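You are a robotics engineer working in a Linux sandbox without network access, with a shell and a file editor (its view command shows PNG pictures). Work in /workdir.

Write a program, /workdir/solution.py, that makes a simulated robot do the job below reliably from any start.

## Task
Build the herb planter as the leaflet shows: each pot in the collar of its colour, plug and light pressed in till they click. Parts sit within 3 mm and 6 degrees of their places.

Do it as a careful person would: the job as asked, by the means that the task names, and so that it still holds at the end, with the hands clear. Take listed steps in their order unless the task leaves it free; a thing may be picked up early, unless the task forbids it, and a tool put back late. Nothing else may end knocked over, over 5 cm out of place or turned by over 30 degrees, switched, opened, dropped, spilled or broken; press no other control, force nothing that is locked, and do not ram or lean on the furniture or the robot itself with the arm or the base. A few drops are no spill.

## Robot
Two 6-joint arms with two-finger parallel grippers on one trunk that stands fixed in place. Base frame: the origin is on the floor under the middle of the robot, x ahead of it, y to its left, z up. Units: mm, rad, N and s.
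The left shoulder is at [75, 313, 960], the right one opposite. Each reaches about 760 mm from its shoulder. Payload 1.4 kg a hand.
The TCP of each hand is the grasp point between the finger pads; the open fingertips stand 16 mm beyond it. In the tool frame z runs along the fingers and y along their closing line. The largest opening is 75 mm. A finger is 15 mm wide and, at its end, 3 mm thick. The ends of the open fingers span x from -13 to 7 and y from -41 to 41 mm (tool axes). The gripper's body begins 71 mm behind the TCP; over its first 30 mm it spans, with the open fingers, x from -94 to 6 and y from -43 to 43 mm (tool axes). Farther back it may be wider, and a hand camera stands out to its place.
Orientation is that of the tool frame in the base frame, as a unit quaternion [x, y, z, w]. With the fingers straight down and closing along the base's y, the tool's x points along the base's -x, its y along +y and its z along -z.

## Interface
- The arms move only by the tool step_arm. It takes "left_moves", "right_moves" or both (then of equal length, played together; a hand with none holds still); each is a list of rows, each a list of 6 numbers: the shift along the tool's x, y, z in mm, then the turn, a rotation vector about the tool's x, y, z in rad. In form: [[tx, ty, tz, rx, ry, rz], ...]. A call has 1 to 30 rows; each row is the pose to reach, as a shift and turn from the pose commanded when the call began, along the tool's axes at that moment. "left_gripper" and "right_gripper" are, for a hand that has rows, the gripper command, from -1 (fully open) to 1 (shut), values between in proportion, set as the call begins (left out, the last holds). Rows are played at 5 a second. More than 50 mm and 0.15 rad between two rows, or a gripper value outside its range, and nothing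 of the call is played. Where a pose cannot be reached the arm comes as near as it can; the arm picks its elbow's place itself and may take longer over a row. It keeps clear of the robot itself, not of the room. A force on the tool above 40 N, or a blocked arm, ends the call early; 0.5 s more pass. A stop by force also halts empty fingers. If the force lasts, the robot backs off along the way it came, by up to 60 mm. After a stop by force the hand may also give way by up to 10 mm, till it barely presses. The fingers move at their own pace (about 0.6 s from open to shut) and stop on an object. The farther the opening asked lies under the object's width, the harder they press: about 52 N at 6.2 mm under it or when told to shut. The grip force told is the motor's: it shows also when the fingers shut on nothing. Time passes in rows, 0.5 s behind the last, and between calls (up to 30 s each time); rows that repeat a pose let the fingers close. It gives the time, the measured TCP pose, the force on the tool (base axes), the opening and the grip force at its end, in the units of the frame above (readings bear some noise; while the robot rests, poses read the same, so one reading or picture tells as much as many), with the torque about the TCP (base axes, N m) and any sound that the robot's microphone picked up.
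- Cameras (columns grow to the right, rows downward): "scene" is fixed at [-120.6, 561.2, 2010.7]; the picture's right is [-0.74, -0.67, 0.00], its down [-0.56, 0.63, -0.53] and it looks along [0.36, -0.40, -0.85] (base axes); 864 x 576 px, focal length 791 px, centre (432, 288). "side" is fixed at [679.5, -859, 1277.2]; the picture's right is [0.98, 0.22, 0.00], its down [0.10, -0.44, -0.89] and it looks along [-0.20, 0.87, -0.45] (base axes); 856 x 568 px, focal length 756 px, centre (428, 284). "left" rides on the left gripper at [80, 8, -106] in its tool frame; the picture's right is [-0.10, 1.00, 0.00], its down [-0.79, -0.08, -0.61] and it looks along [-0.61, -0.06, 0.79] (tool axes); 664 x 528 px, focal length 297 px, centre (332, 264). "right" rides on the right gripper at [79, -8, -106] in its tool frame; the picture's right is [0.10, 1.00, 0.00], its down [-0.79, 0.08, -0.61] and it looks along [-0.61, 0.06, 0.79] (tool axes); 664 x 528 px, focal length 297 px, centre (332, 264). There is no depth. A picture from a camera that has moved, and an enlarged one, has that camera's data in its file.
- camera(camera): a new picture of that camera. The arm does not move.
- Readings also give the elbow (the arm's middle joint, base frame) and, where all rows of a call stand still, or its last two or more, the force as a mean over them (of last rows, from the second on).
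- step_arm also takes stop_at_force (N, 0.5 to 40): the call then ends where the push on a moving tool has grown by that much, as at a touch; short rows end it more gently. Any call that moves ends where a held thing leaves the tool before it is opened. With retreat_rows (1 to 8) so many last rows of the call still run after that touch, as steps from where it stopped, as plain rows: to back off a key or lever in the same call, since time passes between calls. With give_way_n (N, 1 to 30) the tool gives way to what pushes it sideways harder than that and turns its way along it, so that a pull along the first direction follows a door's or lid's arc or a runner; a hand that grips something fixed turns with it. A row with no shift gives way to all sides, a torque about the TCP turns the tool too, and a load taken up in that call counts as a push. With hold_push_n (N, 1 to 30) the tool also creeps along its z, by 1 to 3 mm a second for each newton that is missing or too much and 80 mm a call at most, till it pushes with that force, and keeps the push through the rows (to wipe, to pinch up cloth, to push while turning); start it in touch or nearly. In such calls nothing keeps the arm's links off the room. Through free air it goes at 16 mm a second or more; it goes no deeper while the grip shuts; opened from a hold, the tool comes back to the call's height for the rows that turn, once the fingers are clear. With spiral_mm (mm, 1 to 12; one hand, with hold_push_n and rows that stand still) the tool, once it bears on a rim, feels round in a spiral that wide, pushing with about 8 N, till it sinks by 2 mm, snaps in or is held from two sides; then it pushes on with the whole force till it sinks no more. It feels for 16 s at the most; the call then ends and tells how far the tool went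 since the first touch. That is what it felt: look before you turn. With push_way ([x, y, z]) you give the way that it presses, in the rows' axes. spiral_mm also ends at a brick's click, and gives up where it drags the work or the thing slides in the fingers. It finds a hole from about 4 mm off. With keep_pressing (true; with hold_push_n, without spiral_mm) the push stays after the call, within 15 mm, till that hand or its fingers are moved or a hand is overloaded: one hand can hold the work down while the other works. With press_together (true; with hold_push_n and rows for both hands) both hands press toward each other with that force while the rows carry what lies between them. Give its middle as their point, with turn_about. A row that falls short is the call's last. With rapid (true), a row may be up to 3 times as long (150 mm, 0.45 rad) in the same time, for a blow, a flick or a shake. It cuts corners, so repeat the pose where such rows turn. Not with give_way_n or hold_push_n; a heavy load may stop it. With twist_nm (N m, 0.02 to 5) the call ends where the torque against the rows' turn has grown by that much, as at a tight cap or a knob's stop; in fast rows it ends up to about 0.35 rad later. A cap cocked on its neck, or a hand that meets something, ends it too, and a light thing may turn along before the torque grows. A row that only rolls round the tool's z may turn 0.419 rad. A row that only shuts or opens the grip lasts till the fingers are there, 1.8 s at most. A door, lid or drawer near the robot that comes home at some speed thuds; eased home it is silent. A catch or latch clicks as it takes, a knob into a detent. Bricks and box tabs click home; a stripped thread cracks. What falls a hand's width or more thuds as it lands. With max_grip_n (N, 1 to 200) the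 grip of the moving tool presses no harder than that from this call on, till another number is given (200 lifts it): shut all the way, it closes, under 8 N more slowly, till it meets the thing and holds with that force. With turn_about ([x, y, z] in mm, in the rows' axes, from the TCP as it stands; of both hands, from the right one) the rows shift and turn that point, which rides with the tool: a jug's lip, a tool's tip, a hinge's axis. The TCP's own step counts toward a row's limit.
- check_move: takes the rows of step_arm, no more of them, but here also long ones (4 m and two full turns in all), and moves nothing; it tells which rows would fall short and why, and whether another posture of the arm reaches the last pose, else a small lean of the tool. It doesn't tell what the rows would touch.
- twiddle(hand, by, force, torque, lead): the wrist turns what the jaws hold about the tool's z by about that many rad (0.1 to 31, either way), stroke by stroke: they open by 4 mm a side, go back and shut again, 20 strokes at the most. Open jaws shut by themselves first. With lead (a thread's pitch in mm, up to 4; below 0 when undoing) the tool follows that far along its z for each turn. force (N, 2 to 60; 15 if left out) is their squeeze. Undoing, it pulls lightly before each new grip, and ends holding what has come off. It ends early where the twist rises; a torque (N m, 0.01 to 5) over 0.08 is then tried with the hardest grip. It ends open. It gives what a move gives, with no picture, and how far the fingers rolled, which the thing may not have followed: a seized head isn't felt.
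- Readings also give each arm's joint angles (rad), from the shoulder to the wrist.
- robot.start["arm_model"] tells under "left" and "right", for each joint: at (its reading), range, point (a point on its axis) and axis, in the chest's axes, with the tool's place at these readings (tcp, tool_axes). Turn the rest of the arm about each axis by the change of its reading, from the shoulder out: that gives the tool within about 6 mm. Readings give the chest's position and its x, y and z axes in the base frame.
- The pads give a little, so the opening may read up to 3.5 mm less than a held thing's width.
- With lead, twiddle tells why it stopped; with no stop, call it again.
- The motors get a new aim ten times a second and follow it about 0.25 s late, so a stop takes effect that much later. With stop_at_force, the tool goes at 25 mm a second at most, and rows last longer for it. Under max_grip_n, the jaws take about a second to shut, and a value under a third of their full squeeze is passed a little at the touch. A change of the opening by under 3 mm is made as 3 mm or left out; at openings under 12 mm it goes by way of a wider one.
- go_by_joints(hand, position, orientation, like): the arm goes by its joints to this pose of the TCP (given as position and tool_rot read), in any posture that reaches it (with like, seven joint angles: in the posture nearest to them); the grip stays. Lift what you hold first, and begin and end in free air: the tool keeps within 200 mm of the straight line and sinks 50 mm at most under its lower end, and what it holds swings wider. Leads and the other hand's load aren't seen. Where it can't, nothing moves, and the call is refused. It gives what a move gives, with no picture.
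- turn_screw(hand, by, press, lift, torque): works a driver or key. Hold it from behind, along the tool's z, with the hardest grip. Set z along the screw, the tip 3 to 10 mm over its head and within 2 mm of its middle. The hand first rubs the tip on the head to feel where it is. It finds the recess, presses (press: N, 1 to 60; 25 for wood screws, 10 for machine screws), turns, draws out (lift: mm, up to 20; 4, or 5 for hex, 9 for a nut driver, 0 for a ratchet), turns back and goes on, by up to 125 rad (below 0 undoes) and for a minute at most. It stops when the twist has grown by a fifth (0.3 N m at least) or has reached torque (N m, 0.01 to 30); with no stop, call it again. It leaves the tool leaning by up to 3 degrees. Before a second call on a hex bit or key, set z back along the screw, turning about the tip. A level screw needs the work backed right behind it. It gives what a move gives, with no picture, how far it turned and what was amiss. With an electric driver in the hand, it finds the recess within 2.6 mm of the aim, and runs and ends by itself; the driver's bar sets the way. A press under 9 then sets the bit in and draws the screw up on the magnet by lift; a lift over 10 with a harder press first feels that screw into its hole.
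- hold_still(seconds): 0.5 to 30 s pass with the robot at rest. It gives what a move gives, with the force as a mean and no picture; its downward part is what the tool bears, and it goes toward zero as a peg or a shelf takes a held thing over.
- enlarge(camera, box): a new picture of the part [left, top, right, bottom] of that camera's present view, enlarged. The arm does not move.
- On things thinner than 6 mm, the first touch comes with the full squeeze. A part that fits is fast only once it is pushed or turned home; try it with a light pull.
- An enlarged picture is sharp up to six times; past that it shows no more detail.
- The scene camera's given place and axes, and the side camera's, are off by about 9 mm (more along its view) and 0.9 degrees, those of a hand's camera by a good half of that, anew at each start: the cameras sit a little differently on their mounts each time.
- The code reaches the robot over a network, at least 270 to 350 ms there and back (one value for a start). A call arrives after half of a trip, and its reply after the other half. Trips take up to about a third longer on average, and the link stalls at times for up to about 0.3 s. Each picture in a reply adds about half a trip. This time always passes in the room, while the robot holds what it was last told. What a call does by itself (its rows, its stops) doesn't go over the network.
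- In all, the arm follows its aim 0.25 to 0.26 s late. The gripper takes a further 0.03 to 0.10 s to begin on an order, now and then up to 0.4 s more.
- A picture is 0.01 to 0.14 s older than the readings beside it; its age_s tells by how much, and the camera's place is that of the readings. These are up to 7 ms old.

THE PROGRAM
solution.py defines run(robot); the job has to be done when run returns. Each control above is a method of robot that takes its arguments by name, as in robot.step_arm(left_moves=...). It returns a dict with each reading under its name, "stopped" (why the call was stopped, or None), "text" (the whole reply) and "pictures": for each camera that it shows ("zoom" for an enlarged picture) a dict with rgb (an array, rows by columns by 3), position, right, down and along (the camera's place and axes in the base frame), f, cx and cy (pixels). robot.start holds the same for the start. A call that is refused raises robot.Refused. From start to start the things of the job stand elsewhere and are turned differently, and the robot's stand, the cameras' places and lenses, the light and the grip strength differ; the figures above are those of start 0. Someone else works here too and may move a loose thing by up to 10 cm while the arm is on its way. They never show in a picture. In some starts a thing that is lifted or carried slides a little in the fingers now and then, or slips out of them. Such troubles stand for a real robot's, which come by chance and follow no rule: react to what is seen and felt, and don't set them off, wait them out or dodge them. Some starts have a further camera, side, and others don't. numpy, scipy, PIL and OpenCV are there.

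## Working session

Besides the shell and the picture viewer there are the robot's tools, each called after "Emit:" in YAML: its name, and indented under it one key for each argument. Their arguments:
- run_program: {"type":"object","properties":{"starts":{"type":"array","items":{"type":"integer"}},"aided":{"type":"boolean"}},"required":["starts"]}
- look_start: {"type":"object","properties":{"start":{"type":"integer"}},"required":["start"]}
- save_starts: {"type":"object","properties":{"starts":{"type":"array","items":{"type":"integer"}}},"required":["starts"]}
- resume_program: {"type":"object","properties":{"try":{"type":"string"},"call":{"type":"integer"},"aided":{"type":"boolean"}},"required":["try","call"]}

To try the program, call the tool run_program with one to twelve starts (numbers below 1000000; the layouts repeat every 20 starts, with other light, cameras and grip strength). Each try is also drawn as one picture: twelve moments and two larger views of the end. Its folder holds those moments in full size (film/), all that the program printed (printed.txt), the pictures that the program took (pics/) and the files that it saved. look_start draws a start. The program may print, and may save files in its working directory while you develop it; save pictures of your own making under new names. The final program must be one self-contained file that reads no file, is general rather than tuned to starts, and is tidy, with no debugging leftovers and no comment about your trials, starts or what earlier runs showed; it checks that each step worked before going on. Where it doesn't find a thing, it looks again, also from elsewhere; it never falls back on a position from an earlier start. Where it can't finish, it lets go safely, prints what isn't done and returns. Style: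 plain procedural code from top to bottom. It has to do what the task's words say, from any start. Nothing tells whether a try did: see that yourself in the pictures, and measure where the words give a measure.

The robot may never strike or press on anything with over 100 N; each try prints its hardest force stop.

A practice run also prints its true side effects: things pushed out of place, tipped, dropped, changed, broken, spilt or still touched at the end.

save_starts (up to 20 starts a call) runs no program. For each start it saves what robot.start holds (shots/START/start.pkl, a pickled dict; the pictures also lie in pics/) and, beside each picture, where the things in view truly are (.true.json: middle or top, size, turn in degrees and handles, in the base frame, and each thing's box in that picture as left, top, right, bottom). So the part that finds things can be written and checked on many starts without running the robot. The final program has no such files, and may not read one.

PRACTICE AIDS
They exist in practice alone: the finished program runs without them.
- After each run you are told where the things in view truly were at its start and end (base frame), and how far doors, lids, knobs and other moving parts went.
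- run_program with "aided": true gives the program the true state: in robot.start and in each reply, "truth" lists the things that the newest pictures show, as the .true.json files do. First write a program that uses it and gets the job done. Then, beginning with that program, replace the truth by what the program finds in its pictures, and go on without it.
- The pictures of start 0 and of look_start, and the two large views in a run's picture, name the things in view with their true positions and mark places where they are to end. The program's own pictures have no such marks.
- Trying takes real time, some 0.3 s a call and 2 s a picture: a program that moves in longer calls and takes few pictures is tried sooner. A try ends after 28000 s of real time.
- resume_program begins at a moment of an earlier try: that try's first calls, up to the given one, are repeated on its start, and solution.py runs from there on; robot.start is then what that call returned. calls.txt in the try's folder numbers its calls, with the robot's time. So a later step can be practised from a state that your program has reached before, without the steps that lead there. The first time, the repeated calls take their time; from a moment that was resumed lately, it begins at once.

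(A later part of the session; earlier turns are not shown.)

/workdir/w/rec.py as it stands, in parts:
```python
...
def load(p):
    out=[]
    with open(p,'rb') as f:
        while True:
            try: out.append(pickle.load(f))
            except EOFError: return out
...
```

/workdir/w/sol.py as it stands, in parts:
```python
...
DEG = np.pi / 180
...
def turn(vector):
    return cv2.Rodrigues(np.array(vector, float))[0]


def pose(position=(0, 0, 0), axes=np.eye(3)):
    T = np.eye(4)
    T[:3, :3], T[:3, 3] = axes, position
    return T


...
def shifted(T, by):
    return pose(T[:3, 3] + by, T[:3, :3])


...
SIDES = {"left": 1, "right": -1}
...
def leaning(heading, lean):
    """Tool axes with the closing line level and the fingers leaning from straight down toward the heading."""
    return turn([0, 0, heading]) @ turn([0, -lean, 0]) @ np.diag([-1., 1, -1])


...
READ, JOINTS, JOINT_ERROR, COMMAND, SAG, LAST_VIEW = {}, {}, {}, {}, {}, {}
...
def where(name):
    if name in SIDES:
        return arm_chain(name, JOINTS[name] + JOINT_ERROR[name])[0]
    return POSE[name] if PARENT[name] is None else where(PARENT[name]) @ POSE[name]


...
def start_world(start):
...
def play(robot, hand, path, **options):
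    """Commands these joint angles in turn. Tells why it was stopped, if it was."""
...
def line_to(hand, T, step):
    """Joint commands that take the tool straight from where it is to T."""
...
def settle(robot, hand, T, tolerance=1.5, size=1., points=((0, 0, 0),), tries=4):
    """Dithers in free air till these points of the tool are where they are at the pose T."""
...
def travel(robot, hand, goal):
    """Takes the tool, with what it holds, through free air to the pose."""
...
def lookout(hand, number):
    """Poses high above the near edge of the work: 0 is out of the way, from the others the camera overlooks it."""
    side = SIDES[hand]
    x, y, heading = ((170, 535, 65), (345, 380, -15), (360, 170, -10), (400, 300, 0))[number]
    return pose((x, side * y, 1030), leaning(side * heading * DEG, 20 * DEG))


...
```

```bash
cd /workdir; cat src/p5_plan.py src/p6_steps.py; cat w/rec.py w/dbg.py w/lm.py w/r1.py w/r2.py
```

```text
# ---------------------------------------------------------------- choosing grips and viewpoints

# For each part: where it is held (x, y, and how low the fingertips go), how wide it is there,
# how hard it is squeezed, what it sits in, where, and how deep it goes in.
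Spec = collections.namedtuple("Spec", "hold width squeeze host seat depth")
SPECS = {"deck": Spec((*COLLARS["yellow"], PLATE + 1), 51.8, 200, "trough", (0, 0, LEDGE), RIM - LEDGE),
         **{pot: Spec((0, 0, 47), 50.9, 15, "deck", (*COLLARS[colour], COLLAR - 45), 45) for pot, colour in POTS.items()},
         "gauge": Spec((0, 0, 60.5), 12, 20, "deck", (*GAUGE_HOLE, BUSH - 45), 45),
         "plug": Spec((0, 0, 10), 26.6, 200, "deck", (*PLUG_HOLE, BUSH - 8), 8),
         "light": Spec((0, 0, 161), 19.6, 200, "trough", (*SOCKET, RIM - 40), 40)}
PAD, TIP = np.array([-1., 0, 9]), np.array([5.3, 0, 16])


def is_round(name):
    return name not in ("deck", "light")


def seat_of(name, spin=0.):
    return where(SPECS[name].host) @ upright(*SPECS[name].seat, spin)


def grip_on(name, heading, lean):
    """The tool's pose in the part's frame when it holds it."""
    axes = leaning(heading, lean)
    return pose(np.array(SPECS[name].hold) - np.r_[(axes @ PAD)[:2], (axes @ TIP)[2]], axes)


def backed_off(T, by):
    return shifted(T, by * unit(UP - T[:3, 2]))


def strain(hand, T):
    """How awkward the pose is for the arm."""
    q = aim_for(hand, T)
    return np.inf if slack(hand, T) < 0 else 3 * q[4] ** 2 + 40 * max(0, .25 - slack(hand, T))


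def crowding(hand, T, opening, part, others):
    """How near the hand at T and on its way there comes to the part (but for its fingertips) and to the others."""
    room = 14
    for back in (0, 20):
        solids = arm_solids(hand, joints_for(hand, backed_off(T, back)), opening)
        room = clearance(solids[2:], part, clearance(solids, others, room))
    return np.inf if room < 1.5 else 20 / room


def least(options, cheap, dear):
    """The option with the least sum of two costs, and that sum; the dear one is reckoned only where it matters."""
    best = (np.inf, None)
    for cost, option in sorted(((cheap(option), option) for option in options), key=lambda pair: pair[0]):
        if cost + 1.4 >= best[0]:
            break
        best = min(best, (cost + dear(option), option), key=lambda pair: pair[0])
    return best


def plan_move(name):
    """Chooses the hand, its grip on the part, and the part's turn in its seat."""
    spec, start, plans = SPECS[name], where(name), []
    headings = [90 * DEG] if name == "light" else np.arange(0, 360, 7.5) * DEG
    for hand, lean in itertools.product(SIDES, np.arange(10, 86, 5) * DEG):
        def cost_at(T, grip, opening, but):
            part = [(T, solid) for solid in SHAPES[name]] + solids_of(*but)
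            return crowding(hand, T @ grip, opening, part, obstacles_for(hand, [name, *but]))

        def reach_for(T, grip):
            return strain(hand, T @ grip) + (np.inf if slack(hand, shifted(T, (spec.depth + 15) * UP) @ grip) < -.08 else 0)

        grips = [grip_on(name, heading, lean) for heading in headings]
        if is_round(name):
            cost, grip = least(grips, lambda g: reach_for(start, g), lambda g: cost_at(start, g, spec.width + 18, []))
            if grip is not None:
                more, spin = least(headings, lambda s: reach_for(seat_of(name, s), grip),
                                   lambda s: cost_at(seat_of(name, s), grip, spec.width + 7, ["deck"]))
                plans.append((cost + more + 5 * lean, hand, grip, spin))
        else:
            cost, grip = least(grips, lambda g: reach_for(start, g) + reach_for(seat_of(name), g),
                               lambda g: cost_at(start, g, spec.width + 18, []) + cost_at(seat_of(name), g, spec.width + 7, []))
            plans.append((cost + 5 * lean, hand, grip, 0.))
    cost, hand, grip, spin = min(plans, key=lambda plan: plan[0], default=(np.inf,) * 4)
    if cost == np.inf:
        raise Trouble(f"no grip on the {name} reaches its seat")
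    return hand, grip, spin


def viewpoint(hand, points, work):
    """A pose from which this hand's camera sees the points, across the view of the other hand at the pose `work`."""
    target, other = points.mean(0), OTHER[hand]
    busy = [solid for up in (0, 70) for solid in arm_solids(other, joints_for(other, shifted(work, up * UP)), OPEN)]
    obstacles, along = obstacles_for(hand), unit(target - carried(work, POSE[other + " camera"][:3, 3]))
    options = []
    for heading, drop, far in itertools.product(np.arange(-110, 111, 10) * DEG, np.array([25, 35, 45, 55]) * DEG, (220, 280, 350)):
        axes, way = leaning(heading, 75 * DEG - drop), leaning(heading, 90 * DEG - drop)[:, 2]
        T = pose(target - far * way - axes @ POSE[hand + " camera"][:3, 3], axes)
        options.append((T, far / 40 + 8 * (way @ along) ** 2))

    def dear(option):
        eye, solids = carried(option[0], POSE[hand + " camera"][:3, 3]), arm_solids(hand, joints_for(hand, option[0]), OPEN)
        hidden = first_hits(eye, unit(points - eye), busy + obstacles)[0] < np.linalg.norm(points - eye, axis=1) - 4
        return 1.4 + 15 * hidden.mean() if min(clearance(solids, obstacles), clearance(solids, busy, 60) - 25) > 25 else np.inf

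    option = least(options, lambda option: option[1] + .4 * strain(hand, option[0]), dear)[1]
    return lookout(hand, 1) if option is None else option[0]


# ---------------------------------------------------------------- the steps

def look(robot, name, point, radius, which=None):
    """Corrects the world by close-ups of the place. Tells the share of the part's edges that showed."""
    return fit(pictures_of(robot, point, radius, which), anchors())[name]


def middle_of(name):
    points = outline(solids_of(name))
    return (points.min(0) + points.max(0)) / 2, np.linalg.norm(np.ptp(points, axis=0)) / 2


def mouth_of(name):
    """Points round the opening that takes the part."""
    spec = SPECS[name]
    points = frame(160, 45, spec.depth + 1) if name == "deck" else ring(max(spec.width / 2, 14), spec.depth + 3)
    return carried(seat_of(name), points)


def offset_of(name, spin):
    """The part's shift from its seat and its turn, in the seat's axes."""
    return as_step(inverse(seat_of(name, spin)) @ where(name))


def pick_up(robot, hand, name, grip):
    spec = SPECS[name]
    set_grip(robot, hand, spec.width + 18)
    travel(robot, hand, backed_off(where(name) @ grip, 70))
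    for back in (30, 0):
        loosen(name, (1, 1, 0), 0)
        if look(robot, name, middle_of(name)[0], min(middle_of(name)[1] + 45, 150), [hand, "scene"]) < FOUND:
            return False
        glide(robot, hand, backed_off(where(name) @ grip, back))
        settle(robot, hand, backed_off(where(name) @ grip, back), 1.2, .5)
    look(robot, name, middle_of(name)[0], min(middle_of(name)[1] + 25, 150), [hand])
    settle(robot, hand, where(name) @ grip, 1.2, .5)
    if abs(set_grip(robot, hand, 0, spec.squeeze) - spec.width + 1.5) > 4:
        return False
    if name + " holder" in POSE:
        set_thing(name + " holder", "board", where(name + " holder"), 0, 0)
    set_thing(name, hand, where(name), 1.5, 1.5)
    glide(robot, hand, shifted(where(hand), (55 if name + " holder" in POSE else 30) * UP), 3)
    look(robot, name, middle_of(name)[0], min(middle_of(name)[1] + 25, 170), [hand, "scene"])
    return True


def put_in(robot, hand, name, spin):
    spec = SPECS[name]
    foot = frame(160, 45, 0, pitch=400) if name == "deck" else np.zeros((1, 3))

    def tool_at(height):
        return shifted(seat_of(name, spin), height * UP) @ inverse(POSE[name])

    def check():
        loosen(name, .3, .3)
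        return look(robot, name, seat_of(name)[:3, 3] + (spec.depth + 10) * UP, 170 if name == "deck" else 65)

    travel(robot, hand, tool_at(spec.depth + 25))
    settle(robot, hand, tool_at(spec.depth + 25), 3)
    check()
    for attempt in range(4):
        for _ in range(2):
            settle(robot, hand, tool_at(spec.depth + 6), 1., .7, carried(POSE[name], foot))
            check()
        glide(robot, hand, tool_at(spec.depth - 12), 1.5)
        check()
        if offset_of(name, spin)[2] < spec.depth - 4:
            break
    else:
        return False
    glide(robot, hand, tool_at(-6), 2)
    check()
    return True


def let_go(robot, hand, name):
    spec = SPECS[name]
    glide(robot, hand, where(hand))
    set_grip(robot, hand, spec.width + 7)
    set_thing(name, spec.host, where(name), 2, 2)
    glide(robot, hand, backed_off(where(hand), 45), 3)
    return look(robot, name, middle_of(name)[0], min(middle_of(name)[1] + 25, 170))


def move_part(robot, name):
    hand, grip, spin = plan_move(name)
    for arm in SIDES:
        travel(robot, arm, lookout(arm, 1))
    travel(robot, OTHER[hand], viewpoint(OTHER[hand], mouth_of(name), seat_of(name, spin) @ grip))
    if not pick_up(robot, hand, name, grip):
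        raise Trouble("pick")
    if not put_in(robot, hand, name, spin):
        raise Trouble("put")
    let_go(robot, hand, name)
"""dev wrapper: records robot calls for offline replay, logs fits"""
import sys,pickle,time,numpy as np,cv2
import sol as S
from dbg import six,fmt,overlay
from lm import sheet
class Rec:
    def __init__(s,robot): s.robot=robot; s.start=robot.start; s.Refused=robot.Refused; s.f=open('rec.pkl','wb'); pickle.dump(('start',{},robot.start),s.f); s.n=0
    def __getattr__(s,n):
        def call(**kw):
            r=getattr(s.robot,n)(**kw); s.n+=1; pickle.dump((n,kw,r),s.f); s.f.flush(); return r
        return call
def load(p):
    out=[]
    with open(p,'rb') as f:
        while True:
            try: out.append(pickle.load(f))
            except EOFError: return out
class Replay:
    class Refused(Exception): pass
    def __init__(s,p): s.L=load(p); s.start=s.L[0][2]; s.n=0
    def __getattr__(s,n):
        def call(**kw):
            if n=='step_arm':
                if s.n+1<len(s.L) and s.L[s.n+1][0]=='step_arm' and s.L[s.n+1][1].keys()==kw.keys(): s.n+=1
                return [e for e in s.L[:s.n+1] if e[0] in('step_arm','start')][-1][2]
            s.n+=1
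            while s.n<len(s.L) and s.L[s.n][0]=='step_arm': S.take_readings(s.L[s.n][2]); s.n+=1
            if s.n>=len(s.L): raise EOFError
            m,k,r=s.L[s.n]
            if m!=n or k.get('camera')!=kw.get('camera'): raise EOFError((s.n,m,n))
            return r
        return call
def instrument(robot,logf,save=None):
    """logs the main calls of sol; save: folder for overlays"""
    import os
    out=open(logf,'w') if isinstance(logf,str) else logf
    cur={'name':None,'spin':0.}
    def L(*a): print(f'[{robot.n}]',*a,file=out,flush=True)
    def off():
        n=cur['name']
        if n is None or n not in S.POSE: return ''
        o=S.offset_of(n,cur['spin']); o[3:]*=57.3
        if abs(o[:2]).max()<40: return 'off '+str(o.round(1))
        if S.PARENT[n] in S.SIDES: return 'inhand '+str(six(S.inverse(S.POSE[n])).round(1))
        return 'at '+str(six(S.where(n)).round(1))
    def wrap(n,after=None,before=None):
        f=getattr(S,n)
        def g(*a,**k):
            b=before(*a,**k) if before else None
            r=f(*a,**k)
            if after: after(r,b,*a,**k)
            return r
        setattr(S,n,g)
    def pm(r,b,name,*a):
        cur['name']=name; cur['spin']=r[2]; T=S.where(name)@r[1]; z=T[:3,2]
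        L('PLAN',name,r[0],f'head {np.degrees(np.arctan2(z[1],z[0])):.0f} lean {np.degrees(np.arccos(-z[2])):.0f} spin {np.degrees(r[2]):.0f}')
    wrap('plan_move',pm)
    def af(r,b,pics,names,*a,**k):
        n=cur['name']; d=''
        for h in S.SIDES:
            if any(p['camera']==h for p in pics): d+=f' d{h[0].upper()} {six(S.inverse(b[h])@S.where(h))[:3].round(1)}'
        L(' fit',''.join(p['camera'][:2] for p in pics),fmt({k:v for k,v in r.items() if k==n or n is None or k==getattr(S.SPECS.get(n),'host',0)}),off(),d)
        if save:
            pickle.dump((robot.n,n,[p['camera'] for p in pics],dict(S.JOINTS),{k:S.where(k) for k in [*S.SIDES,*S.placed_things()]},dict(S.PARENT),r,dict(S.BASE)),open('states.pkl','ab'))
            os.makedirs(save,exist_ok=True)
            for k,p in enumerate(pics): cv2.imwrite(f'{save}/{robot.n:03d}_{k}{p["camera"]}.jpg',overlay(p,list(names))[...,::-1],[1,92])
    wrap('fit',af,lambda *a,**k:{h:S.where(h) for h in S.SIDES})
    def mv(tag):
        def f(r,b,rb,h,T,*a,**k):
            L(' '+tag,h[0],'miss',(S.where(h)[:3,3]-T[:3,3]).round(1),'F',S.READ[h+'_contact_force'],'w',S.READ[h+'_grip_width'],off() if S.load_of(h) else '',S.READ['stopped'] or '')
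        return f
    for n in('travel','settle','glide'): wrap(n,mv(n))
    wrap('set_grip',lambda r,b,rb,h,*a,**k:L(' grip',h[0],a,r,S.READ[h+'_grip_force']))
    def pl(r,b,rb,h,*a,**k):
        for l in S.READ['text'].split('\n'):
            if not l.startswith(('clock','left_','right_','chest','left joints','right joints')): L('  TEXT',l)
    wrap('play',pl)
    return L,cur,off,wrap
import numpy as np, cv2, pickle
import sol as S
from lm import sheet
np.set_printoptions(precision=2,suppress=True,linewidth=200)
def overlay(p,names=None,k=1):
    E=S.expected_edges(p,names or [n for n in S.placed_things() if n not in S.SIDES])
    im=cv2.resize(p['rgb'],None,fx=k,fy=k,interpolation=cv2.INTER_CUBIC)
    if len(E['X'])==0: return im
    noise=np.hypot(.3,.15*E['scale']); o,m=S.edge_candidates(p,E,3*noise+1.5); ok=((np.abs(o)<3*noise[:,None])&(m>.15)).any(1)
    for u,g in zip(E['pixel'],ok):
        cv2.circle(im,tuple(np.round(((u+.5)*k-.5)*16).astype(int).tolist()),18,(0,255,255) if g else (255,0,0),-1,cv2.LINE_AA,4)
    return im
def six(T): return np.r_[T[:3,3],np.degrees(S.as_step(T)[3:])].round(2)
def fmt(d): return ' '.join(f'{k.split()[0][:5]}{"H" if "holder" in k else ""}:{v:.2f}' for k,v in d.items())
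import sys,pickle,re
from PIL import Image, ImageDraw
def sheet(out,ims,cols,size=None,names=None):
    ims=[Image.fromarray(i) if not isinstance(i,Image.Image) else i for i in ims]
    if size: ims=[i.resize((size,int(i.height*size/i.width)),Image.LANCZOS) for i in ims]
    w=max(i.width for i in ims);h=max(i.height for i in ims)
    W=Image.new('RGB',(w*cols,h*((len(ims)+cols-1)//cols)))
    for k,i in enumerate(ims):
        i=i.copy()
        if names: ImageDraw.Draw(i).text((3,3),names[k],fill=(255,255,0))
        W.paste(i,((k%cols)*w,(k//cols)*h))
    W.save(out)
if __name__=='__main__':
    L=[p for p in pickle.load(open(sys.argv[1],'rb')) if re.fullmatch(sys.argv[2],p['cam']+':'+p['name'])]
    sheet('/workdir/w/a.png',[p['rgb'] for p in L],int(sys.argv[3]),int(sys.argv[4]) or None,[p['cam']+':'+p['name'] for p in L])
from rec import *
R=Replay(sys.argv[1]+'/rec.pkl'); S.start_world(R.start); N=sys.argv[2]
of=S.fit; ims=[]; os_=S.search
def fit(p,n,*a):
    r=of(p,n,*a)
    if n==[N]:
        print([q['camera'] for q in p],fmt(r),six(S.where(N)))
        if len(ims)<4: ims.extend(overlay(q,n) for q in p)
    return r
def search(p,n,*a):
    r=os_(p,n,*a)
    if n==N: print('  search',p['camera'],[(round(s,2),six(T)[[0,1,5]].round().tolist()) for s,T in r[:2]])
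    return r
S.fit=fit; S.search=search
try: S.survey(R)
except (S.Trouble,EOFError) as e: print(repr(e))
sheet('a.png',ims[:2],2,700)
from rec import *
R=Replay(sys.argv[1]+'/rec.pkl'); S.start_world(R.start); S.survey(R)
def desc(h,T):
    z=T[:3,2]; return f'{T[:3,3].round()} head {np.degrees(np.arctan2(z[1],z[0])):.0f} lean {np.degrees(np.arccos(-z[2])):.0f} q {S.aim_for(h,T)} room {S.clearance(S.arm_solids(h,S.joints_for(h,T),S.SPECS[n].width+7)[2:],S.obstacles_for(h)):.1f}'
for n in S.SPECS:
    t=time.time(); h,g,sp=S.plan_move(n); print(n,h,'%.1fs'%(time.time()-t)); print('  ',desc(h,S.where(n)@g))
    seat=S.seat_of(n,sp)
    pts=S.carried(seat,S.frame(160,45,9)[-12:] if n=='deck' else S.ring(26 if 'pot' in n else 15,S.SPECS[n].depth+3))
    t=time.time(); V=S.viewpoint(S.OTHER[h],pts,seat@g); t=time.time()-t
    S.set_thing(n,S.SPECS[n].host,seat,1,1);  print('  ',desc(h,seat@g)); print('   view',desc(S.OTHER[h],V),'%.1fs'%t)
```

```bash
cd /workdir; sed -n 296,330p src/p1_model.py; sed -n 1,85p src/p2_world.py; ls runs; ls runs/013*; cat runs/013*/log.txt
```

```text
    swing = np.arctan2(w[1], w[0])
    tool = turn([0, 0, -swing]) @ T[:3, :3]
    pitch, yaw = np.arctan2(-tool[2, 2], tool[0, 2]), np.arcsin(np.clip(tool[1, 2], -1, 1))
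    rest = (turn([0, pitch, 0]) @ turn([0, 0, yaw]) @ TOOL_AHEAD).T @ tool
    out, up = np.hypot(w[0], w[1]) - SHOULDER_OUT - WRIST * np.cos(pitch), w[2] + WRIST * np.sin(pitch)
    bend = np.arccos(np.clip((out ** 2 + up ** 2 - UPPER_ARM ** 2 - FOREARM ** 2) / (2 * UPPER_ARM * FOREARM), -1, 1))
    shoulder = np.arctan2(out, up) - np.arctan2(FOREARM * np.sin(bend), UPPER_ARM + FOREARM * np.cos(bend))
    elbow = bend + FOREARM_SLANT
    return np.array([swing, shoulder, elbow, pitch - shoulder - elbow + np.pi / 2, yaw,
                     np.arctan2(rest[1, 0], rest[0, 0])])


def jacobian(hand, q):
    """Speed of the TCP and turn of the tool (base axes) for each joint."""
    T, points, axes = arm_chain(hand, q)
    return np.vstack([np.cross(axes, T[:3, 3] - points).T, axes.T])


def leaning(heading, lean):
    """Tool axes with the closing line level and the fingers leaning from straight down toward the heading."""
    return turn([0, 0, heading]) @ turn([0, -lean, 0]) @ np.diag([-1., 1, -1])


# ---------------------------------------------------------------- what is known of the world
# Every thing has a pose in its parent's frame and six unknowns (for an arm: its joint
# errors). DOUBT is the covariance of all the unknowns.

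THINGS = ["left", "right", "left camera", "right camera", "scene camera", "side camera", *part_shapes()]
SLOT = {name: slice(6 * k, 6 * k + 6) for k, name in enumerate(THINGS)}
DOUBT = np.zeros((6 * len(THINGS),) * 2)
POSE, PARENT, SHAPES = {}, {}, {}
READ, JOINTS, JOINT_ERROR, COMMAND, SAG, LAST_VIEW = {}, {}, {}, {}, {}, {}
HEARD = []


def where(name):
    if name in SIDES:
        return arm_chain(name, JOINTS[name] + JOINT_ERROR[name])[0]
    return POSE[name] if PARENT[name] is None else where(PARENT[name]) @ POSE[name]


def twists(name):
    """How the thing moves (speed at the base's origin, turn) with each unknown."""
    if name in SIDES:
        motion = np.zeros((6, len(DOUBT)))
        _, points, axes = arm_chain(name, JOINTS[name] + JOINT_ERROR[name])
        motion[:, SLOT[name]] = np.vstack([np.cross(points, axes).T, axes.T])
        return motion
    motion = twists(PARENT[name]) if PARENT[name] else np.zeros((6, len(DOUBT)))
    T = where(name)
    motion[:, SLOT[name]] = np.block([[T[:3, :3], np.cross(T[:3, 3], T[:3, :3].T).T], [np.zeros((3, 3)), T[:3, :3]]])
    return motion


def loosen(name, shift, angle):
    """Admits that the thing may have moved by so many mm and degrees (one number, or one for each axis)."""
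    DOUBT[SLOT[name], SLOT[name]] += np.diag(np.r_[np.broadcast_to(shift, 3), np.broadcast_to(angle, 3) * DEG] ** 2)


def loosen_arm(hand, shift, angle):
    to_joints = np.linalg.pinv(jacobian(hand, JOINTS[hand]) / np.r_[[shift] * 3, [angle * DEG] * 3][:, None])
    DOUBT[SLOT[hand], SLOT[hand]] += to_joints @ to_joints.T


def set_thing(name, parent, T, shift, angle):
    """Puts a thing at the pose T (base frame); from now on it moves with the parent."""
    PARENT[name], POSE[name] = parent, inverse(where(parent)) @ T if parent else T
    DOUBT[SLOT[name], :] = DOUBT[:, SLOT[name]] = 0
    loosen(name, shift, angle)


def forget(name):
    POSE.pop(name, None)
    PARENT.pop(name, None)


def placed_things():
    return [name for name in SHAPES if name in POSE]


def solids_of(*names):
    """The solids of these things and arms, as (pose, solid)."""
    solids = []
    for name in names:
        if name in SIDES:
            solids += arm_solids(name, JOINTS[name] + JOINT_ERROR[name], READ[name + "_grip_width"])
        else:
            T = where(name)
            solids += [(T, solid) for solid in SHAPES[name]]
    return solids


def correct(change):
    for name in THINGS:
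        step = change[SLOT[name]]
        if name in SIDES:
            JOINT_ERROR[name] = JOINT_ERROR[name] + step
        elif name in POSE:
            POSE[name] = POSE[name] @ pose(step[:3], turn(step[3:]))


def take_readings(reply):
    READ.update(reply)
    HEARD.append(reply["text"])
    for hand, side in SIDES.items():
        q = reply[hand + "_joint angles"]
        q = np.array([-side * q[0], q[1], q[3], q[4], side * (q[5] - np.pi / 2), -side * q[6]])
        q = joints_for(hand, pose(reply[hand + "_position"], arm_chain(hand, q)[0][:3, :3]))
002_start1
003_start1
004_start1
004_start16
004_start18
004_start3
005_start1
006_start1
007_start1
008_start2
008_start7
009_start1
010_start1
010_start12
010_start6
010_start9
011_start1
012_start16
012_start18
012_start3
013_start16
013_start3
runs/013_start16:
calls.txt
film
film.png
log.txt
pics
printed.txt
solution.py

runs/013_start3:
calls.txt
film
film.png
log.txt
pics
printed.txt
solution.py
left sag [ 0.08  1.18 -1.84 -0.09  1.59  0.44]
0.3 shake [-0.6 -1.   0.4  0.3  2.7  2.1] mean [-0.4 -4.1  1.4 -0.1 -2.5  2.9]
0.45 shake [ 0.4 -0.9 -2.3  3.4  2.2  3.6] mean [-1.2 -1.8  8.7 -4.6 -2.1  0. ]
0.6 shake [ 1.  -0.8 -1.3  7.   3.7  4.5] mean [ 0.8  2.   2.2  1.6 -3.   1.3]
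0.75 shake [ 1.9 -1.1 -2.1  7.7  3.5  5.4] mean [ 0.   4.   0.1  4.1 -2.3  0.5]
0.9 shake [4.3 5.7 4.9 3.5 4.9 4.1] mean [-1.4  2.1  0.7  4.9 -1.2  0.8]
1.0 shake [1.8 4.6 8.7 4.7 2.2 5. ] mean [-1.2  2.5 -0.1  2.2 -3.1  0.1]
lag [ 3.5 18.5 14.4  8.  11.7  5.6]
lag [ 3.3 19.8 -1.3  7.2  7.5  4.2]
lag [ 5.7 14.3 11.7 10.4 10.3 11.1]
lag [ 4.6 19.5  4.5  7.2  6.5  7.1]
right sag [-0.61 -0.6   2.   -0.03 -0.17 -2.47]
0.3 shake [0.9 0.5 1.2 0.5 1.7 3.1] mean [ 1.1  2.6 -1.7  1.7  0.   3.6]
0.45 shake [-1.1 -0.9 -1.3  3.1  4.7  1. ] mean [ 1.6  3.6 -0.2 -2.2  0.5  2.8]
0.6 shake [-1.2  1.4  2.3  4.8  5.1  4.9] mean [ 2.9  4.6 -1.9  0.4 -0.8  3.2]
0.75 shake [1.5 7.3 2.1 4.2 5.2 4.2] mean [ 1.1  1.6  2.3 -3.   0.2  4. ]
0.9 shake [3.3 9.5 5.8 5.  4.8 5.6] mean [ 1.   7.2 -3.3  1.7  3.7  2.1]
1.0 shake [ 0.8 13.7  7.3  8.6  6.   5.9] mean [ 0.9  7.5 -6.3  3.  -0.6  2. ]
lag [ 3.5 10.   6.8 13.6  8.   6.8]
lag [ 2.9 17.4 13.2  8.9 12.2  8.7]
lag [ 3.1  0.9 -1.  15.2  7.3  4.2]
lag [ 5.7 18.3 10.4 10.6 10.9 10.6]
left sag [-1.43 -4.17  0.28  2.53  0.76 -1.78]
0.3 shake [-0.2 -1.   1.1 -0.1  1.3  1.4] mean [-0.7 -1.   9.8 -5.4  1.6  1.8]
0.45 shake [-0.5  0.1  4.5  2.1  2.5  3.8] mean [ 1.1  6.6  0.8 -2.5 -0.8  4.3]
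0.6 shake [-0.6  1.9  2.6  2.3  5.   3.8] mean [-0.7  0.5 11.  -5.1  1.1  3.4]
0.75 shake [4.6 1.9 1.4 6.  1.9 5.6] mean [ 1.7  3.3  3.7 -5.1 -1.2  3.4]
0.9 shake [ 3.3 11.7  9.7  4.   5.2  6.9] mean [  0.8   4.9   7.6 -10.1   0.    2.7]
1.0 shake [ 2.7  4.2 -1.1  9.8  4.2  7.8] mean [ 2.   7.7  0.1 -0.9 -1.5  3.2]
lag [ 3.5 15.5 17.8  3.5  7.6  5.7]
lag [ 7.1 19.8  1.3 12.6  6.7 13.1]
lag [ 3.5 13.5 15.  -1.6 11.2  1.4]
lag [ 2.8 29.2 11.9 -3.6 13.9  7.9]
right sag [ 0.99  3.31 -0.43  0.48  1.85  0.22]
0.3 shake [0.2 0.5 0.1 2.1 0.7 3.4] mean [-0.8 -0.9  1.  -2.5  0.4 -1.3]
0.45 shake [-0.7  1.6  1.8  1.8  2.9  2. ] mean [-0.4 -1.4  2.6 -3.9 -0.8 -0.9]
0.6 shake [-0.8  3.7  1.7  6.7  5.   3.2] mean [-1.5  1.   1.2 -2.1 -1.2 -0.3]
0.75 shake [-0.9 -0.6 -0.6  5.8  5.2  2. ] mean [-1.4 -7.5  4.5 -3.4 -2.3  0.3]
0.9 shake [-1.6  5.2  7.1 -2.7  6.9  1.9] mean [-0.7 -1.   5.1 -5.9 -0.5  1. ]
1.0 shake [ 0.3 12.5  5.8 10.7  5.   4.5] mean [ 0.6 -7.   9.4 -3.5 -0.5 -2.4]
lag [ 5.8 11.2  9.   6.6  8.4  1.2]
lag [ 4.3  8.5  4.9 10.3  5.6  3.9]
lag [ 2.7 14.5 11.8  7.  11.5  1.1]
lag [-0.3 11.9  6.3 12.3  8.4 -0.5]
```

View /workdir/start0/pics/000_scene.png

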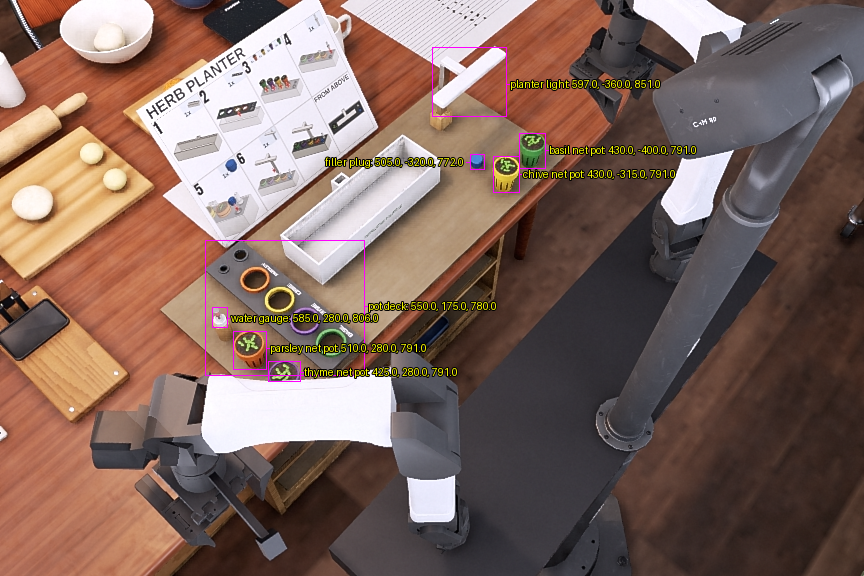

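View /workdir/start0/pics/000_side.png

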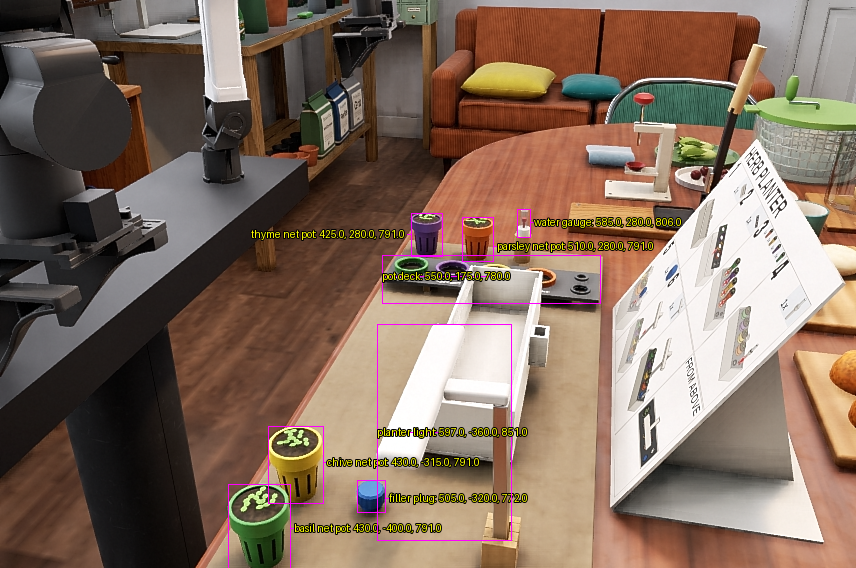

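```bash
cd /workdir; cat > solution.py <<'E'
import sys; sys.path.insert(0,'/workdir/w')
from rec import *
from sol import *
LAG=np.array([4,15,9,8,9,6])*1e-3
def run(robot):
    S.start_world(robot.start); out=open('log.txt','w'); rng=np.random.default_rng(1); rec=[]
    for h,T in(('left',pose((560,-60,930),leaning(-.6,50*DEG))),('right',pose((560,-200,900),leaning(.2,30*DEG)))):
        travel(robot,h,lookout(h,2)); travel(robot,h,T)
        lead=np.array([LAG,-LAG])
        def nudge(G,step=3):
            q0=JOINTS[h]; path=np.array(line_to(h,G,step))+SAG[h]; d=path[-1]-q0; go=np.abs(d)>.0006
            side=(d<0).astype(int); l=np.where(go,lead[side,np.arange(6)],COMMAND[h]-q0); c0=COMMAND[h]
            play(robot,h,[q0+l,*(path+l),path[-1]+l])
            moved=(JOINTS[h]-q0)*np.sign(d)>.0004
            new=COMMAND[h]-JOINTS[h]+np.where(moved,0,.001*np.sign(d))
            for j in range(6):
                if go[j]: lead[side[j],j]=new[j]
            rec.append((h,q0,c0,path[-1],COMMAND[h],JOINTS[h]))
            return where(h)[:3,3]-G[:3,3]
        for k in range(12):
            G=shifted(T,rng.normal(size=3)*[3,3,8])@pose((0,0,0),turn(rng.normal(size=3)*.01))
            print(h,k,*[nudge(G).round(1) for _ in range(4)],(lead*1000).round().astype(int).tolist(),file=out,flush=True)
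        for k in range(8):
            G=shifted(T,[0,0,-10-5*k]); print(h,'down',nudge(G).round(1),(lead*1000).round().astype(int).tolist(),file=out,flush=True)
        travel(robot,h,lookout(h,2)); travel(robot,h,lookout(h,1))
    pickle.dump(rec,open('nud.pkl','wb'))
E
```

```text
(no output)
```

Emit:
run_program:
  starts: [16]

```text
start 16: the program ran to its end; ended at 214 s after 120 calls; force stops 0; side effects: none; picture: runs/014_start16/film.png
truly, at the start (base frame, mm): pot deck middle [550.0, 175.0, 780.0], turned 0.0 degrees; basil net pot middle [430.0, -400.0, 791.0], turned -90.0 degrees; thyme net pot middle [425.0, 280.0, 791.0], turned -90.0 degrees; chive net pot middle [430.0, -315.0, 791.0], turned -90.0 degrees; parsley net pot middle [510.0, 280.0, 791.0], turned -90.0 degrees; water gauge middle [585.0, 280.0, 806.0], turned -90.0 degrees; filler plug middle [505.0, -320.0, 772.0], turned -90.0 degrees; planter light middle [597.0, -360.0, 851.0], turned -90.0 degrees
truly, at the end (base frame, mm): pot deck middle [550.0, 175.0, 780.0], turned 0.0 degrees; basil net pot middle [430.0, -400.0, 791.0], turned -90.0 degrees; thyme net pot middle [425.0, 280.0, 791.0], turned -90.0 degrees; chive net pot middle [430.0, -315.0, 791.0], turned -90.0 degrees; parsley net pot middle [510.0, 280.0, 791.0], turned -90.0 degrees; water gauge middle [585.0, 280.0, 806.0], turned -90.0 degrees; filler plug middle [505.0, -320.0, 772.0], turned -90.0 degrees; planter light middle [597.0, -360.0, 851.0], turned -90.0 degrees
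```

```bash
cd /workdir; cut -c1-170 runs/014_start16/log.txt
```

```text
left 0 [ 0.6  1.8 -1.7] [-0.9 -1.8 -0.3] [ 0.6  0.4 -0.1] [-1.4 -0.7 -3.5] [[3, 10, 7, 4, 6, 5], [-3, -19, -4, -9, -1, -6]]
left 1 [ 1.2  2.3 -0.4] [-0.1 -0.3  0.1] [-0.8 -0.7  0.1] [-0.2  0.2  0.3] [[0, 8, 7, -4, 7, 5], [-1, -19, -3, -7, -8, -4]]
left 2 [ 1.1 -0.   6.5] [-1.3 -0.2 -2.9] [-0.7  0.7 -5.8] [-0.1  0.5  1. ] [[0, 17, -5, 7, 6, 7], [-1, -17, -18, 4, -6, -8]]
left 3 [ 2.1 -0.1  2.6] [ 0.6  1.  -0.4] [-0.8  0.6 -1. ] [-1.   0.4 -1.9] [[0, 17, -10, 8, 9, 3], [-4, -14, -17, 7, -6, -8]]
left 4 [ 0.1 -0.   0.5] [0.3 0.4 0.9] [-0.5 -1.1 -1.8] [ 0.5 -0.4 -0.8] [[0, 17, -3, -1, 2, 4], [0, -18, -5, 3, -7, -6]]
left 5 [-2.8 -3.4 -1.8] [ 0.2 -0.3 -1. ] [ 0.  -0.9  2.1] [-1.1 -0.3 -1.2] [[7, 17, 3, 13, 1, 8], [0, -18, -17, -4, -8, -1]]
left 6 [ 0.4  0.8 -0.7] [ 0.9  0.9 -0.1] [-1.  -0.2  0.1] [0.4 1.4 0.7] [[3, 17, 7, 6, 7, 7], [-4, -21, -14, -11, -3, -9]]
left 7 [ 0.9 -0.7  3.1] [-2.7  0.8 -7.1] [ 1.  -1.1  3. ] [-0.2  0.2 -0.3] [[4, 20, -12, 17, 4, 5], [-4, -19, -11, -6, -2, -2]]
left 8 [-3.2 -0.7 -6.1] [-0.6  1.8  0. ] [-1.1 -2.   1.8] [ 1.5 -0.3  2.8] [[7, 20, 2, 17, 2, 1], [1, -17, -15, -11, -11, -5]]
left 9 [ 1.8 -0.5  0.4] [-1.3  2.2 -2.3] [-1.5  1.  -2.1] [-0.1 -1.4  0.8] [[7, 17, -2, 2, 1, 1], [-4, -17, -13, -2, -9, -3]]
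left 10 [1.5 0.3 4.3] [-1.3 -0.8 -2.8] [ 1.4  1.2 -2.3] [-0.3 -1.9 -0.4] [[1, 15, -13, 16, 6, 1], [0, -14, -18, 12, -7, -3]]
left 11 [-1.4 -2.   3. ] [-0.4 -0.2 -0.1] [-0.4  0.5 -2.1] [ 1.8  2.5 -0.9] [[6, 18, -12, 8, 3, 4], [0, -16, -12, 5, -10, -4]]
left down [2.2 1.7 2. ] [[6, 18, -6, 8, 5, 4], [-4, -16, -12, 2, -10, -7]]
left down [ 1.4 -0.4  1.3] [[6, 11, 13, 8, 5, 4], [-5, -16, -12, -12, -10, -7]]
left down [-1.4  0.9 -2.5] [[6, 11, 11, 8, 5, 4], [-5, -17, -12, -17, -10, -7]]
left down [-1.1 -0.3  0.2] [[6, 13, 9, 8, 5, 2], [-5, -17, -12, -19, -10, -7]]
left down [1.5 0.5 2.9] [[3, 18, 6, 8, 5, 2], [-5, -17, -12, -12, -6, -8]]
left down [-0.5 -1.1 -0.6] [[3, 19, -1, 8, 3, 2], [-3, -17, -12, -2, -6, -8]]
left down [ 1.1  0.3 -2.1] [[1, 11, 8, 8, 3, 2], [-3, -17, -12, -6, -3, -8]]
left down [ 0.1 -0.8  2.9] [[1, 11, 15, 8, 3, 2], [-2, -15, -12, -13, -3, -8]]
right 0 [-1.2  0.8 -1.3] [-1.8 -2.  -2.4] [0.2 0.1 0.1] [ 2.5 -0.2  3.4] [[0, 15, 1, 1, 6, 2], [-4, -13, -2, -3, 0, -8]]
right 1 [ 0.7  1.8 -0.4] [ 0.2 -0.6  0.6] [-1.  -0.2 -1.3] [-0.8  0.6 -0.5] [[0, 12, -1, 3, 1, 3], [-5, -15, 2, -8, 1, -7]]
right 2 [-4.2 -0.9 -3.2] [ 1.1  0.9 -0.5] [ 0.4  0.1 -0.3] [-0.5  0.2 -0.5] [[1, 12, 1, 3, 1, 2], [-5, -18, -10, -5, -4, -6]]
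right 3 [ 2.4 -1.1  3. ] [-0.1  0.5 -0.6] [ 0.2 -0.9 -0.7] [-1.1 -0.9 -1.4] [[-1, 12, -2, 6, 5, 8], [-3, -18, -11, -5, -1, -7]]
right 4 [1.6 0.7 3.3] [ 0.7 -0.2 -1.2] [ 0.3 -0.1 -1.5] [1.4 0.8 0.8] [[-1, 13, -1, 13, 5, 4], [-3, -18, -9, 4, -1, -7]]
right 5 [-0.4 -2.  -1.3] [-0.4 -0.9  0.8] [ 0.9 -0.6  0.1] [-1.4  1.3  0.2] [[4, 12, -1, 9, 5, 10], [-3, -15, -10, 6, -2, -2]]
right 6 [-1.7  2.6  3.9] [-1.5 -1.5 -4.1] [ 0.3  1.1 -2.5] [-2.3 -1.9 -1.7] [[3, 11, 2, -3, 5, 9], [-3, -23, -6, -9, -7, -3]]
right 7 [ 2.4 -0.4  5.4] [ 1.9 -0.5  4.3] [-0.2  1.  -1.1] [-0.8 -1.7 -3.5] [[4, 18, 1, 3, 4, 2], [-1, -15, -5, -4, -2, -4]]
right 8 [-1.5  1.9 -2.4] [1.3 1.6 2.5] [ 1.7 -0.   2.5] [-1.9  1.8 -3.3] [[2, 15, -2, 3, 6, 1], [-6, -14, -2, 2, -6, -6]]
right 9 [ 1.9 -2.  -1.1] [-0.1  0.8  2.2] [-0.  -1.8  1.3] [-0.1  0.7 -2.2] [[3, 9, 15, 3, 5, 5], [-3, -18, -2, -16, -5, -5]]
right 10 [-0.3 -0.  -0.9] [ 0.  -0.1 -0.1] [ 0.1 -0.1  0.2] [-0.3  0.9  0.1] [[0, 9, 15, 7, 7, 5], [-3, -17, -7, -16, 0, -5]]
right 11 [0.3 1.8 1.6] [-0.1 -0.3  0.3] [-1.   0.3 -1.1] [-0.4 -0.5 -0.5] [[0, 11, 14, 7, 5, 5], [-3, -19, -3, -15, -8, -5]]
right down [-0.1 -0.2 -1.3] [[-1, 12, 14, 7, 10, 6], [-3, -19, -3, -6, -8, -5]]
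right down [-1.7 -0.6 -0.3] [[-1, 13, 14, 7, 9, 8], [-3, -19, -3, -14, -8, -5]]
right down [-0.2 -1.4 -0.4] [[0, 12, 15, 7, 9, 3], [-3, -19, -3, -17, -1, -5]]
right down [0.3 0.6 0.5] [[-1, 12, 17, 7, 11, 3], [-3, -19, -3, -18, -1, -5]]
right down [-0.5 -0.1 -1.8] [[-1, 10, 13, 7, 14, 3], [-3, -19, -3, -14, -1, -5]]
right down [0.7 0.3 1.9] [[-1, 10, 23, 7, 17, 3], [-3, -19, -3, -23, -1, -8]]
right down [-0.7  0.7 -2.6] [[-1, 10, 11, 7, 9, 3], [-2, -19, -3, -9, -1, -8]]
right down [2.  0.3 0.3] [[1, 7, 11, 7, 9, 3], [-2, -19, 2, -6, -4, -8]]
```

```bash
cd /workdir/w; cat > n1.py <<'E'
import pickle,numpy as np
np.set_printoptions(precision=0,suppress=True,linewidth=200,formatter={'float':lambda v:'%4.0f'%v})
R=pickle.load(open('../runs/014_start16/nud.pkl','rb'))
for k in list(range(8,24))+list(range(48,56))+list(range(104,112)):
    h,q0,c0,g,c,q=R[k]
    print(k,'want',(g-q0)*1e3,'dcmd',(c-c0)*1e3,'moved',(q-q0)*1e3,'lead',(c-q)*1e3)
E
python n1.py
```

```text
8 want [  -3    8   14  -23   -0   -8] dcmd [  -4   35   14  -23   -0   -8] moved [  -3    3    2  -13    2   -3] lead [  -1   14   19  -17    4   -9]
9 want [  -0    5   12  -10   -2   -5] dcmd [  -0    5   12  -10  -14   -5] moved [  -1   -0   35  -31   -4   -7] lead [  -0   19   -5    4   -6   -8]
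10 want [   1    5  -23   21    2    1] dcmd [   1    6  -21   14   14   15] moved [   1    8   -7    7    3   -1] lead [   0   17  -19   10    6    7]
11 want [  -0   -3  -16   14   -1    2] dcmd [  -0  -38  -16   14   -1    3] moved [   0   -5  -17   17   -1    3] lead [  -0  -17  -18    7    6    7]
12 want [  -5   11  -39   40   12    8] dcmd [  -6   45  -39   40   12    8] moved [  -2   11  -43   35    9    5] lead [  -4   17  -13   11    9   10]
13 want [  -3    0    4    5    3    3] dcmd [  -3    0   13    5    3    3] moved [  -2    2    2    7    3   10] lead [  -5   16   -2    9    9    3]
14 want [  -1   -2    2   -3   -0   -7] dcmd [  -1  -34    2   -7   -0  -18] moved [  -3   -4   10   -6    5   -7] lead [  -4  -14  -10    7    4   -8]
15 want [   1    3   -7    3   -5    0] dcmd [   6   34  -11    5  -15    0] moved [   1    3   -3    3   -5   -3] lead [   0   17  -17    8   -6   -4]
16 want [ -14  -17   37  -36   12  -13] dcmd [ -19  -48   45  -37   27  -17] moved [ -16  -12   24  -22   20  -15] lead [  -2  -19    4   -7    2   -6]
17 want [   2   -5   13  -14   -7    1] dcmd [   5   -5   13  -14  -15   11] moved [   2   -6   12  -12   -7    1] lead [  -0  -18    5   -8   -7    4]
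18 want [  -1    1    2   -2   -1    1] dcmd [  -3   36    2   -2   -1    1] moved [  -3    1   10  -13   -1    1] lead [  -0   17   -3    3   -7    4]
19 want [   2   -0   -8   11   -0   -0] dcmd [   2   -0  -23   17   -0   -0] moved [   2    7  -21   21   -1    1] lead [  -0   10   -5   -1   -6    3]
20 want [  28   48  -82   33  -45   21] dcmd [  28   55  -82   33  -46   22] moved [  19   45  -66   18  -38   17] lead [   8   21  -21   15  -14    9]
21 want [   9    4  -16   15   -7    5] dcmd [   9    4  -16   15   -7    5] moved [  10    7  -20   17  -14    4] lead [   7   17  -17   13   -8   10]
22 want [  -2   -4    4   -2    6    1] dcmd [  -9  -39   18  -12   15    1] moved [  -2   -3   -5    5    2    3] lead [  -0  -19    6   -4    6    8]
23 want [   0   -1    9   -7    4   -2] dcmd [   0   -1   10   -8    4  -16] moved [  -2   -2   13   -8    9   -7] lead [   2  -18    3   -4    1   -1]
48 want [ -10  -10   10  -14    4   -2] dcmd [ -11  -10    9  -14    4   -2] moved [  -5  -10    4  -11    3    0] lead [  -4  -16   -6    2    5   -6]
49 want [  -5    3   20  -20    1   -2] dcmd [  -5   38   20  -20    1   -3] moved [  -4   11    1   -7    2   -2] lead [  -5   11   13  -12    5   -7]
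50 want [  -1   -3   32  -31   -0    0] dcmd [  -1  -31   32  -31   -0    0] moved [  -1   -2   35  -26   -1   -2] lead [  -5  -17   11  -17    5   -4]
51 want [  -0    3   10  -22    0    3] dcmd [  -0   32   10  -22    0   11] moved [  -3    1   12  -20    3    5] lead [  -3   13    9  -19    2    2]
52 want [   2    7   10  -19   -3   -2] dcmd [  11    7   10  -19  -15  -11] moved [   6    2   13  -26   -7   -1] lead [   3   18    6  -12   -6   -8]
53 want [  -3   10    9   -9    4   -1] dcmd [ -11   10    9   -9   15   -1] moved [  -6    9   16  -20    6   -1] lead [  -3   19   -1   -2    3   -8]
54 want [   2    6    4   -6   -1   -0] dcmd [   8    6    4   -6  -11   -0] moved [   5   14   -4   -2   -5   -0] lead [   1   11    7   -6   -3   -8]
55 want [  -2   -2   19  -20    3    0] dcmd [  -6  -31   20  -20    9    0] moved [  -3   -5   12  -14    4   -5] lead [  -2  -15   15  -13    3   -3]
104 want [   3    3   -0   -5   13    3] dcmd [   5   33   -0   -5   27   13] moved [   4    1    8  -14    9    2] lead [  -1   12    6   -6   10    6]
105 want [  -1    6    5   -9    4    1] dcmd [  -3    6   13   -9    4    1] moved [  -2    5    6   -1    5    0] lead [  -3   13   14  -14    9    7]
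106 want [   1    6   12  -25   -1    1] dcmd [   2    6   12  -25  -18    2] moved [  -0    7   11  -22   -8    7] lead [  -1   12   15  -17   -1    3]
107 want [   1    4   13  -20    7   -6] dcmd [   2    4   13  -20   17  -13] moved [   2    4   11  -19    6   -6] lead [  -1   12   17  -18   11   -5]
108 want [  -1    5   14  -18    1   -0] dcmd [  -3    5   14  -18    1   -0] moved [  -1    7   18  -22   -1    1] lead [  -3   10   13  -14   13   -6]
109 want [  -1    4    7  -13    2   -1] dcmd [  -1    4    7  -13    3   -0] moved [   0    5   -2   -5   -0    0] lead [  -4   10   22  -23   16   -7]
110 want [  -1    5   20  -25    2   -1] dcmd [   0    5   21  -25    3   -2] moved [  -2    5   32  -39   10   -2] lead [  -2   10   11   -9    9   -8]
111 want [   1    7   -2   -3   -8    0] dcmd [   2    7  -16   -3  -18    0] moved [   0   10   -8   -6   -5   -3] lead [  -0    7    2   -6   -4   -4]
```

```bash
cd /workdir; cat > solution.py <<'E'
import sys; sys.path.insert(0,'/workdir/w')
from rec import *
from sol import *
def run(robot):
    S.start_world(robot.start); out=open('log.txt','w')
    np.set_printoptions(linewidth=200,formatter={'float':lambda v:'%5.1f'%v})
    for h,T in(('right',pose((560,-200,900),leaning(.2,30*DEG))),):
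        travel(robot,h,lookout(h,2)); travel(robot,h,T); settle(robot,h,T,tries=1); q0=COMMAND[h].copy(); print(q0,file=out)
        def raw():
            q=READ[h+'_joint angles']; side=SIDES[h]; return np.array([-side*q[0],q[1],q[3],q[4],side*(q[5]-np.pi/2),-side*q[6]])
        for j in (2,3,1):
            for k in [*range(0,12),*range(12,-4,-1),0]:
                c=q0+np.eye(6)[j]*k*.003; play(robot,h,[c])
                print(j,'%3d'%(k*3),(JOINTS[h]-q0)*1e3,(raw()-JOINTS[h])[1:4]*1e3,file=out,flush=True)
E
```

```text
(no output)
```

Emit:
run_program:
  starts: [16]

```text
start 16: the program ran to its end; ended at 101 s after 90 calls; force stops 0; side effects: none; picture: runs/015_start16/film.png
truly, at the start (base frame, mm): pot deck middle [550.0, 175.0, 780.0], turned 0.0 degrees; basil net pot middle [430.0, -400.0, 791.0], turned -90.0 degrees; thyme net pot middle [425.0, 280.0, 791.0], turned -90.0 degrees; chive net pot middle [430.0, -315.0, 791.0], turned -90.0 degrees; parsley net pot middle [510.0, 280.0, 791.0], turned -90.0 degrees; water gauge middle [585.0, 280.0, 806.0], turned -90.0 degrees; filler plug middle [505.0, -320.0, 772.0], turned -90.0 degrees; planter light middle [597.0, -360.0, 851.0], turned -90.0 degrees
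truly, at the end (base frame, mm): pot deck middle [550.0, 175.0, 780.0], turned 0.0 degrees; basil net pot middle [430.0, -400.0, 791.0], turned -90.0 degrees; thyme net pot middle [425.0, 280.0, 791.0], turned -90.0 degrees; chive net pot middle [430.0, -315.0, 791.0], turned -90.0 degrees; parsley net pot middle [510.0, 280.0, 791.0], turned -90.0 degrees; water gauge middle [585.0, 280.0, 806.0], turned -90.0 degrees; filler plug middle [505.0, -320.0, 772.0], turned -90.0 degrees; planter light middle [597.0, -360.0, 851.0], turned -90.0 degrees; herb trough middle [590.0, -70.0, 796.0], turned -90.0 degrees; planter board middle [550.0, -70.0, 778.0], turned -90.0 degrees; planter leaflet middle [825.0, -70.0, 883.0], turned -90.0 degrees
```

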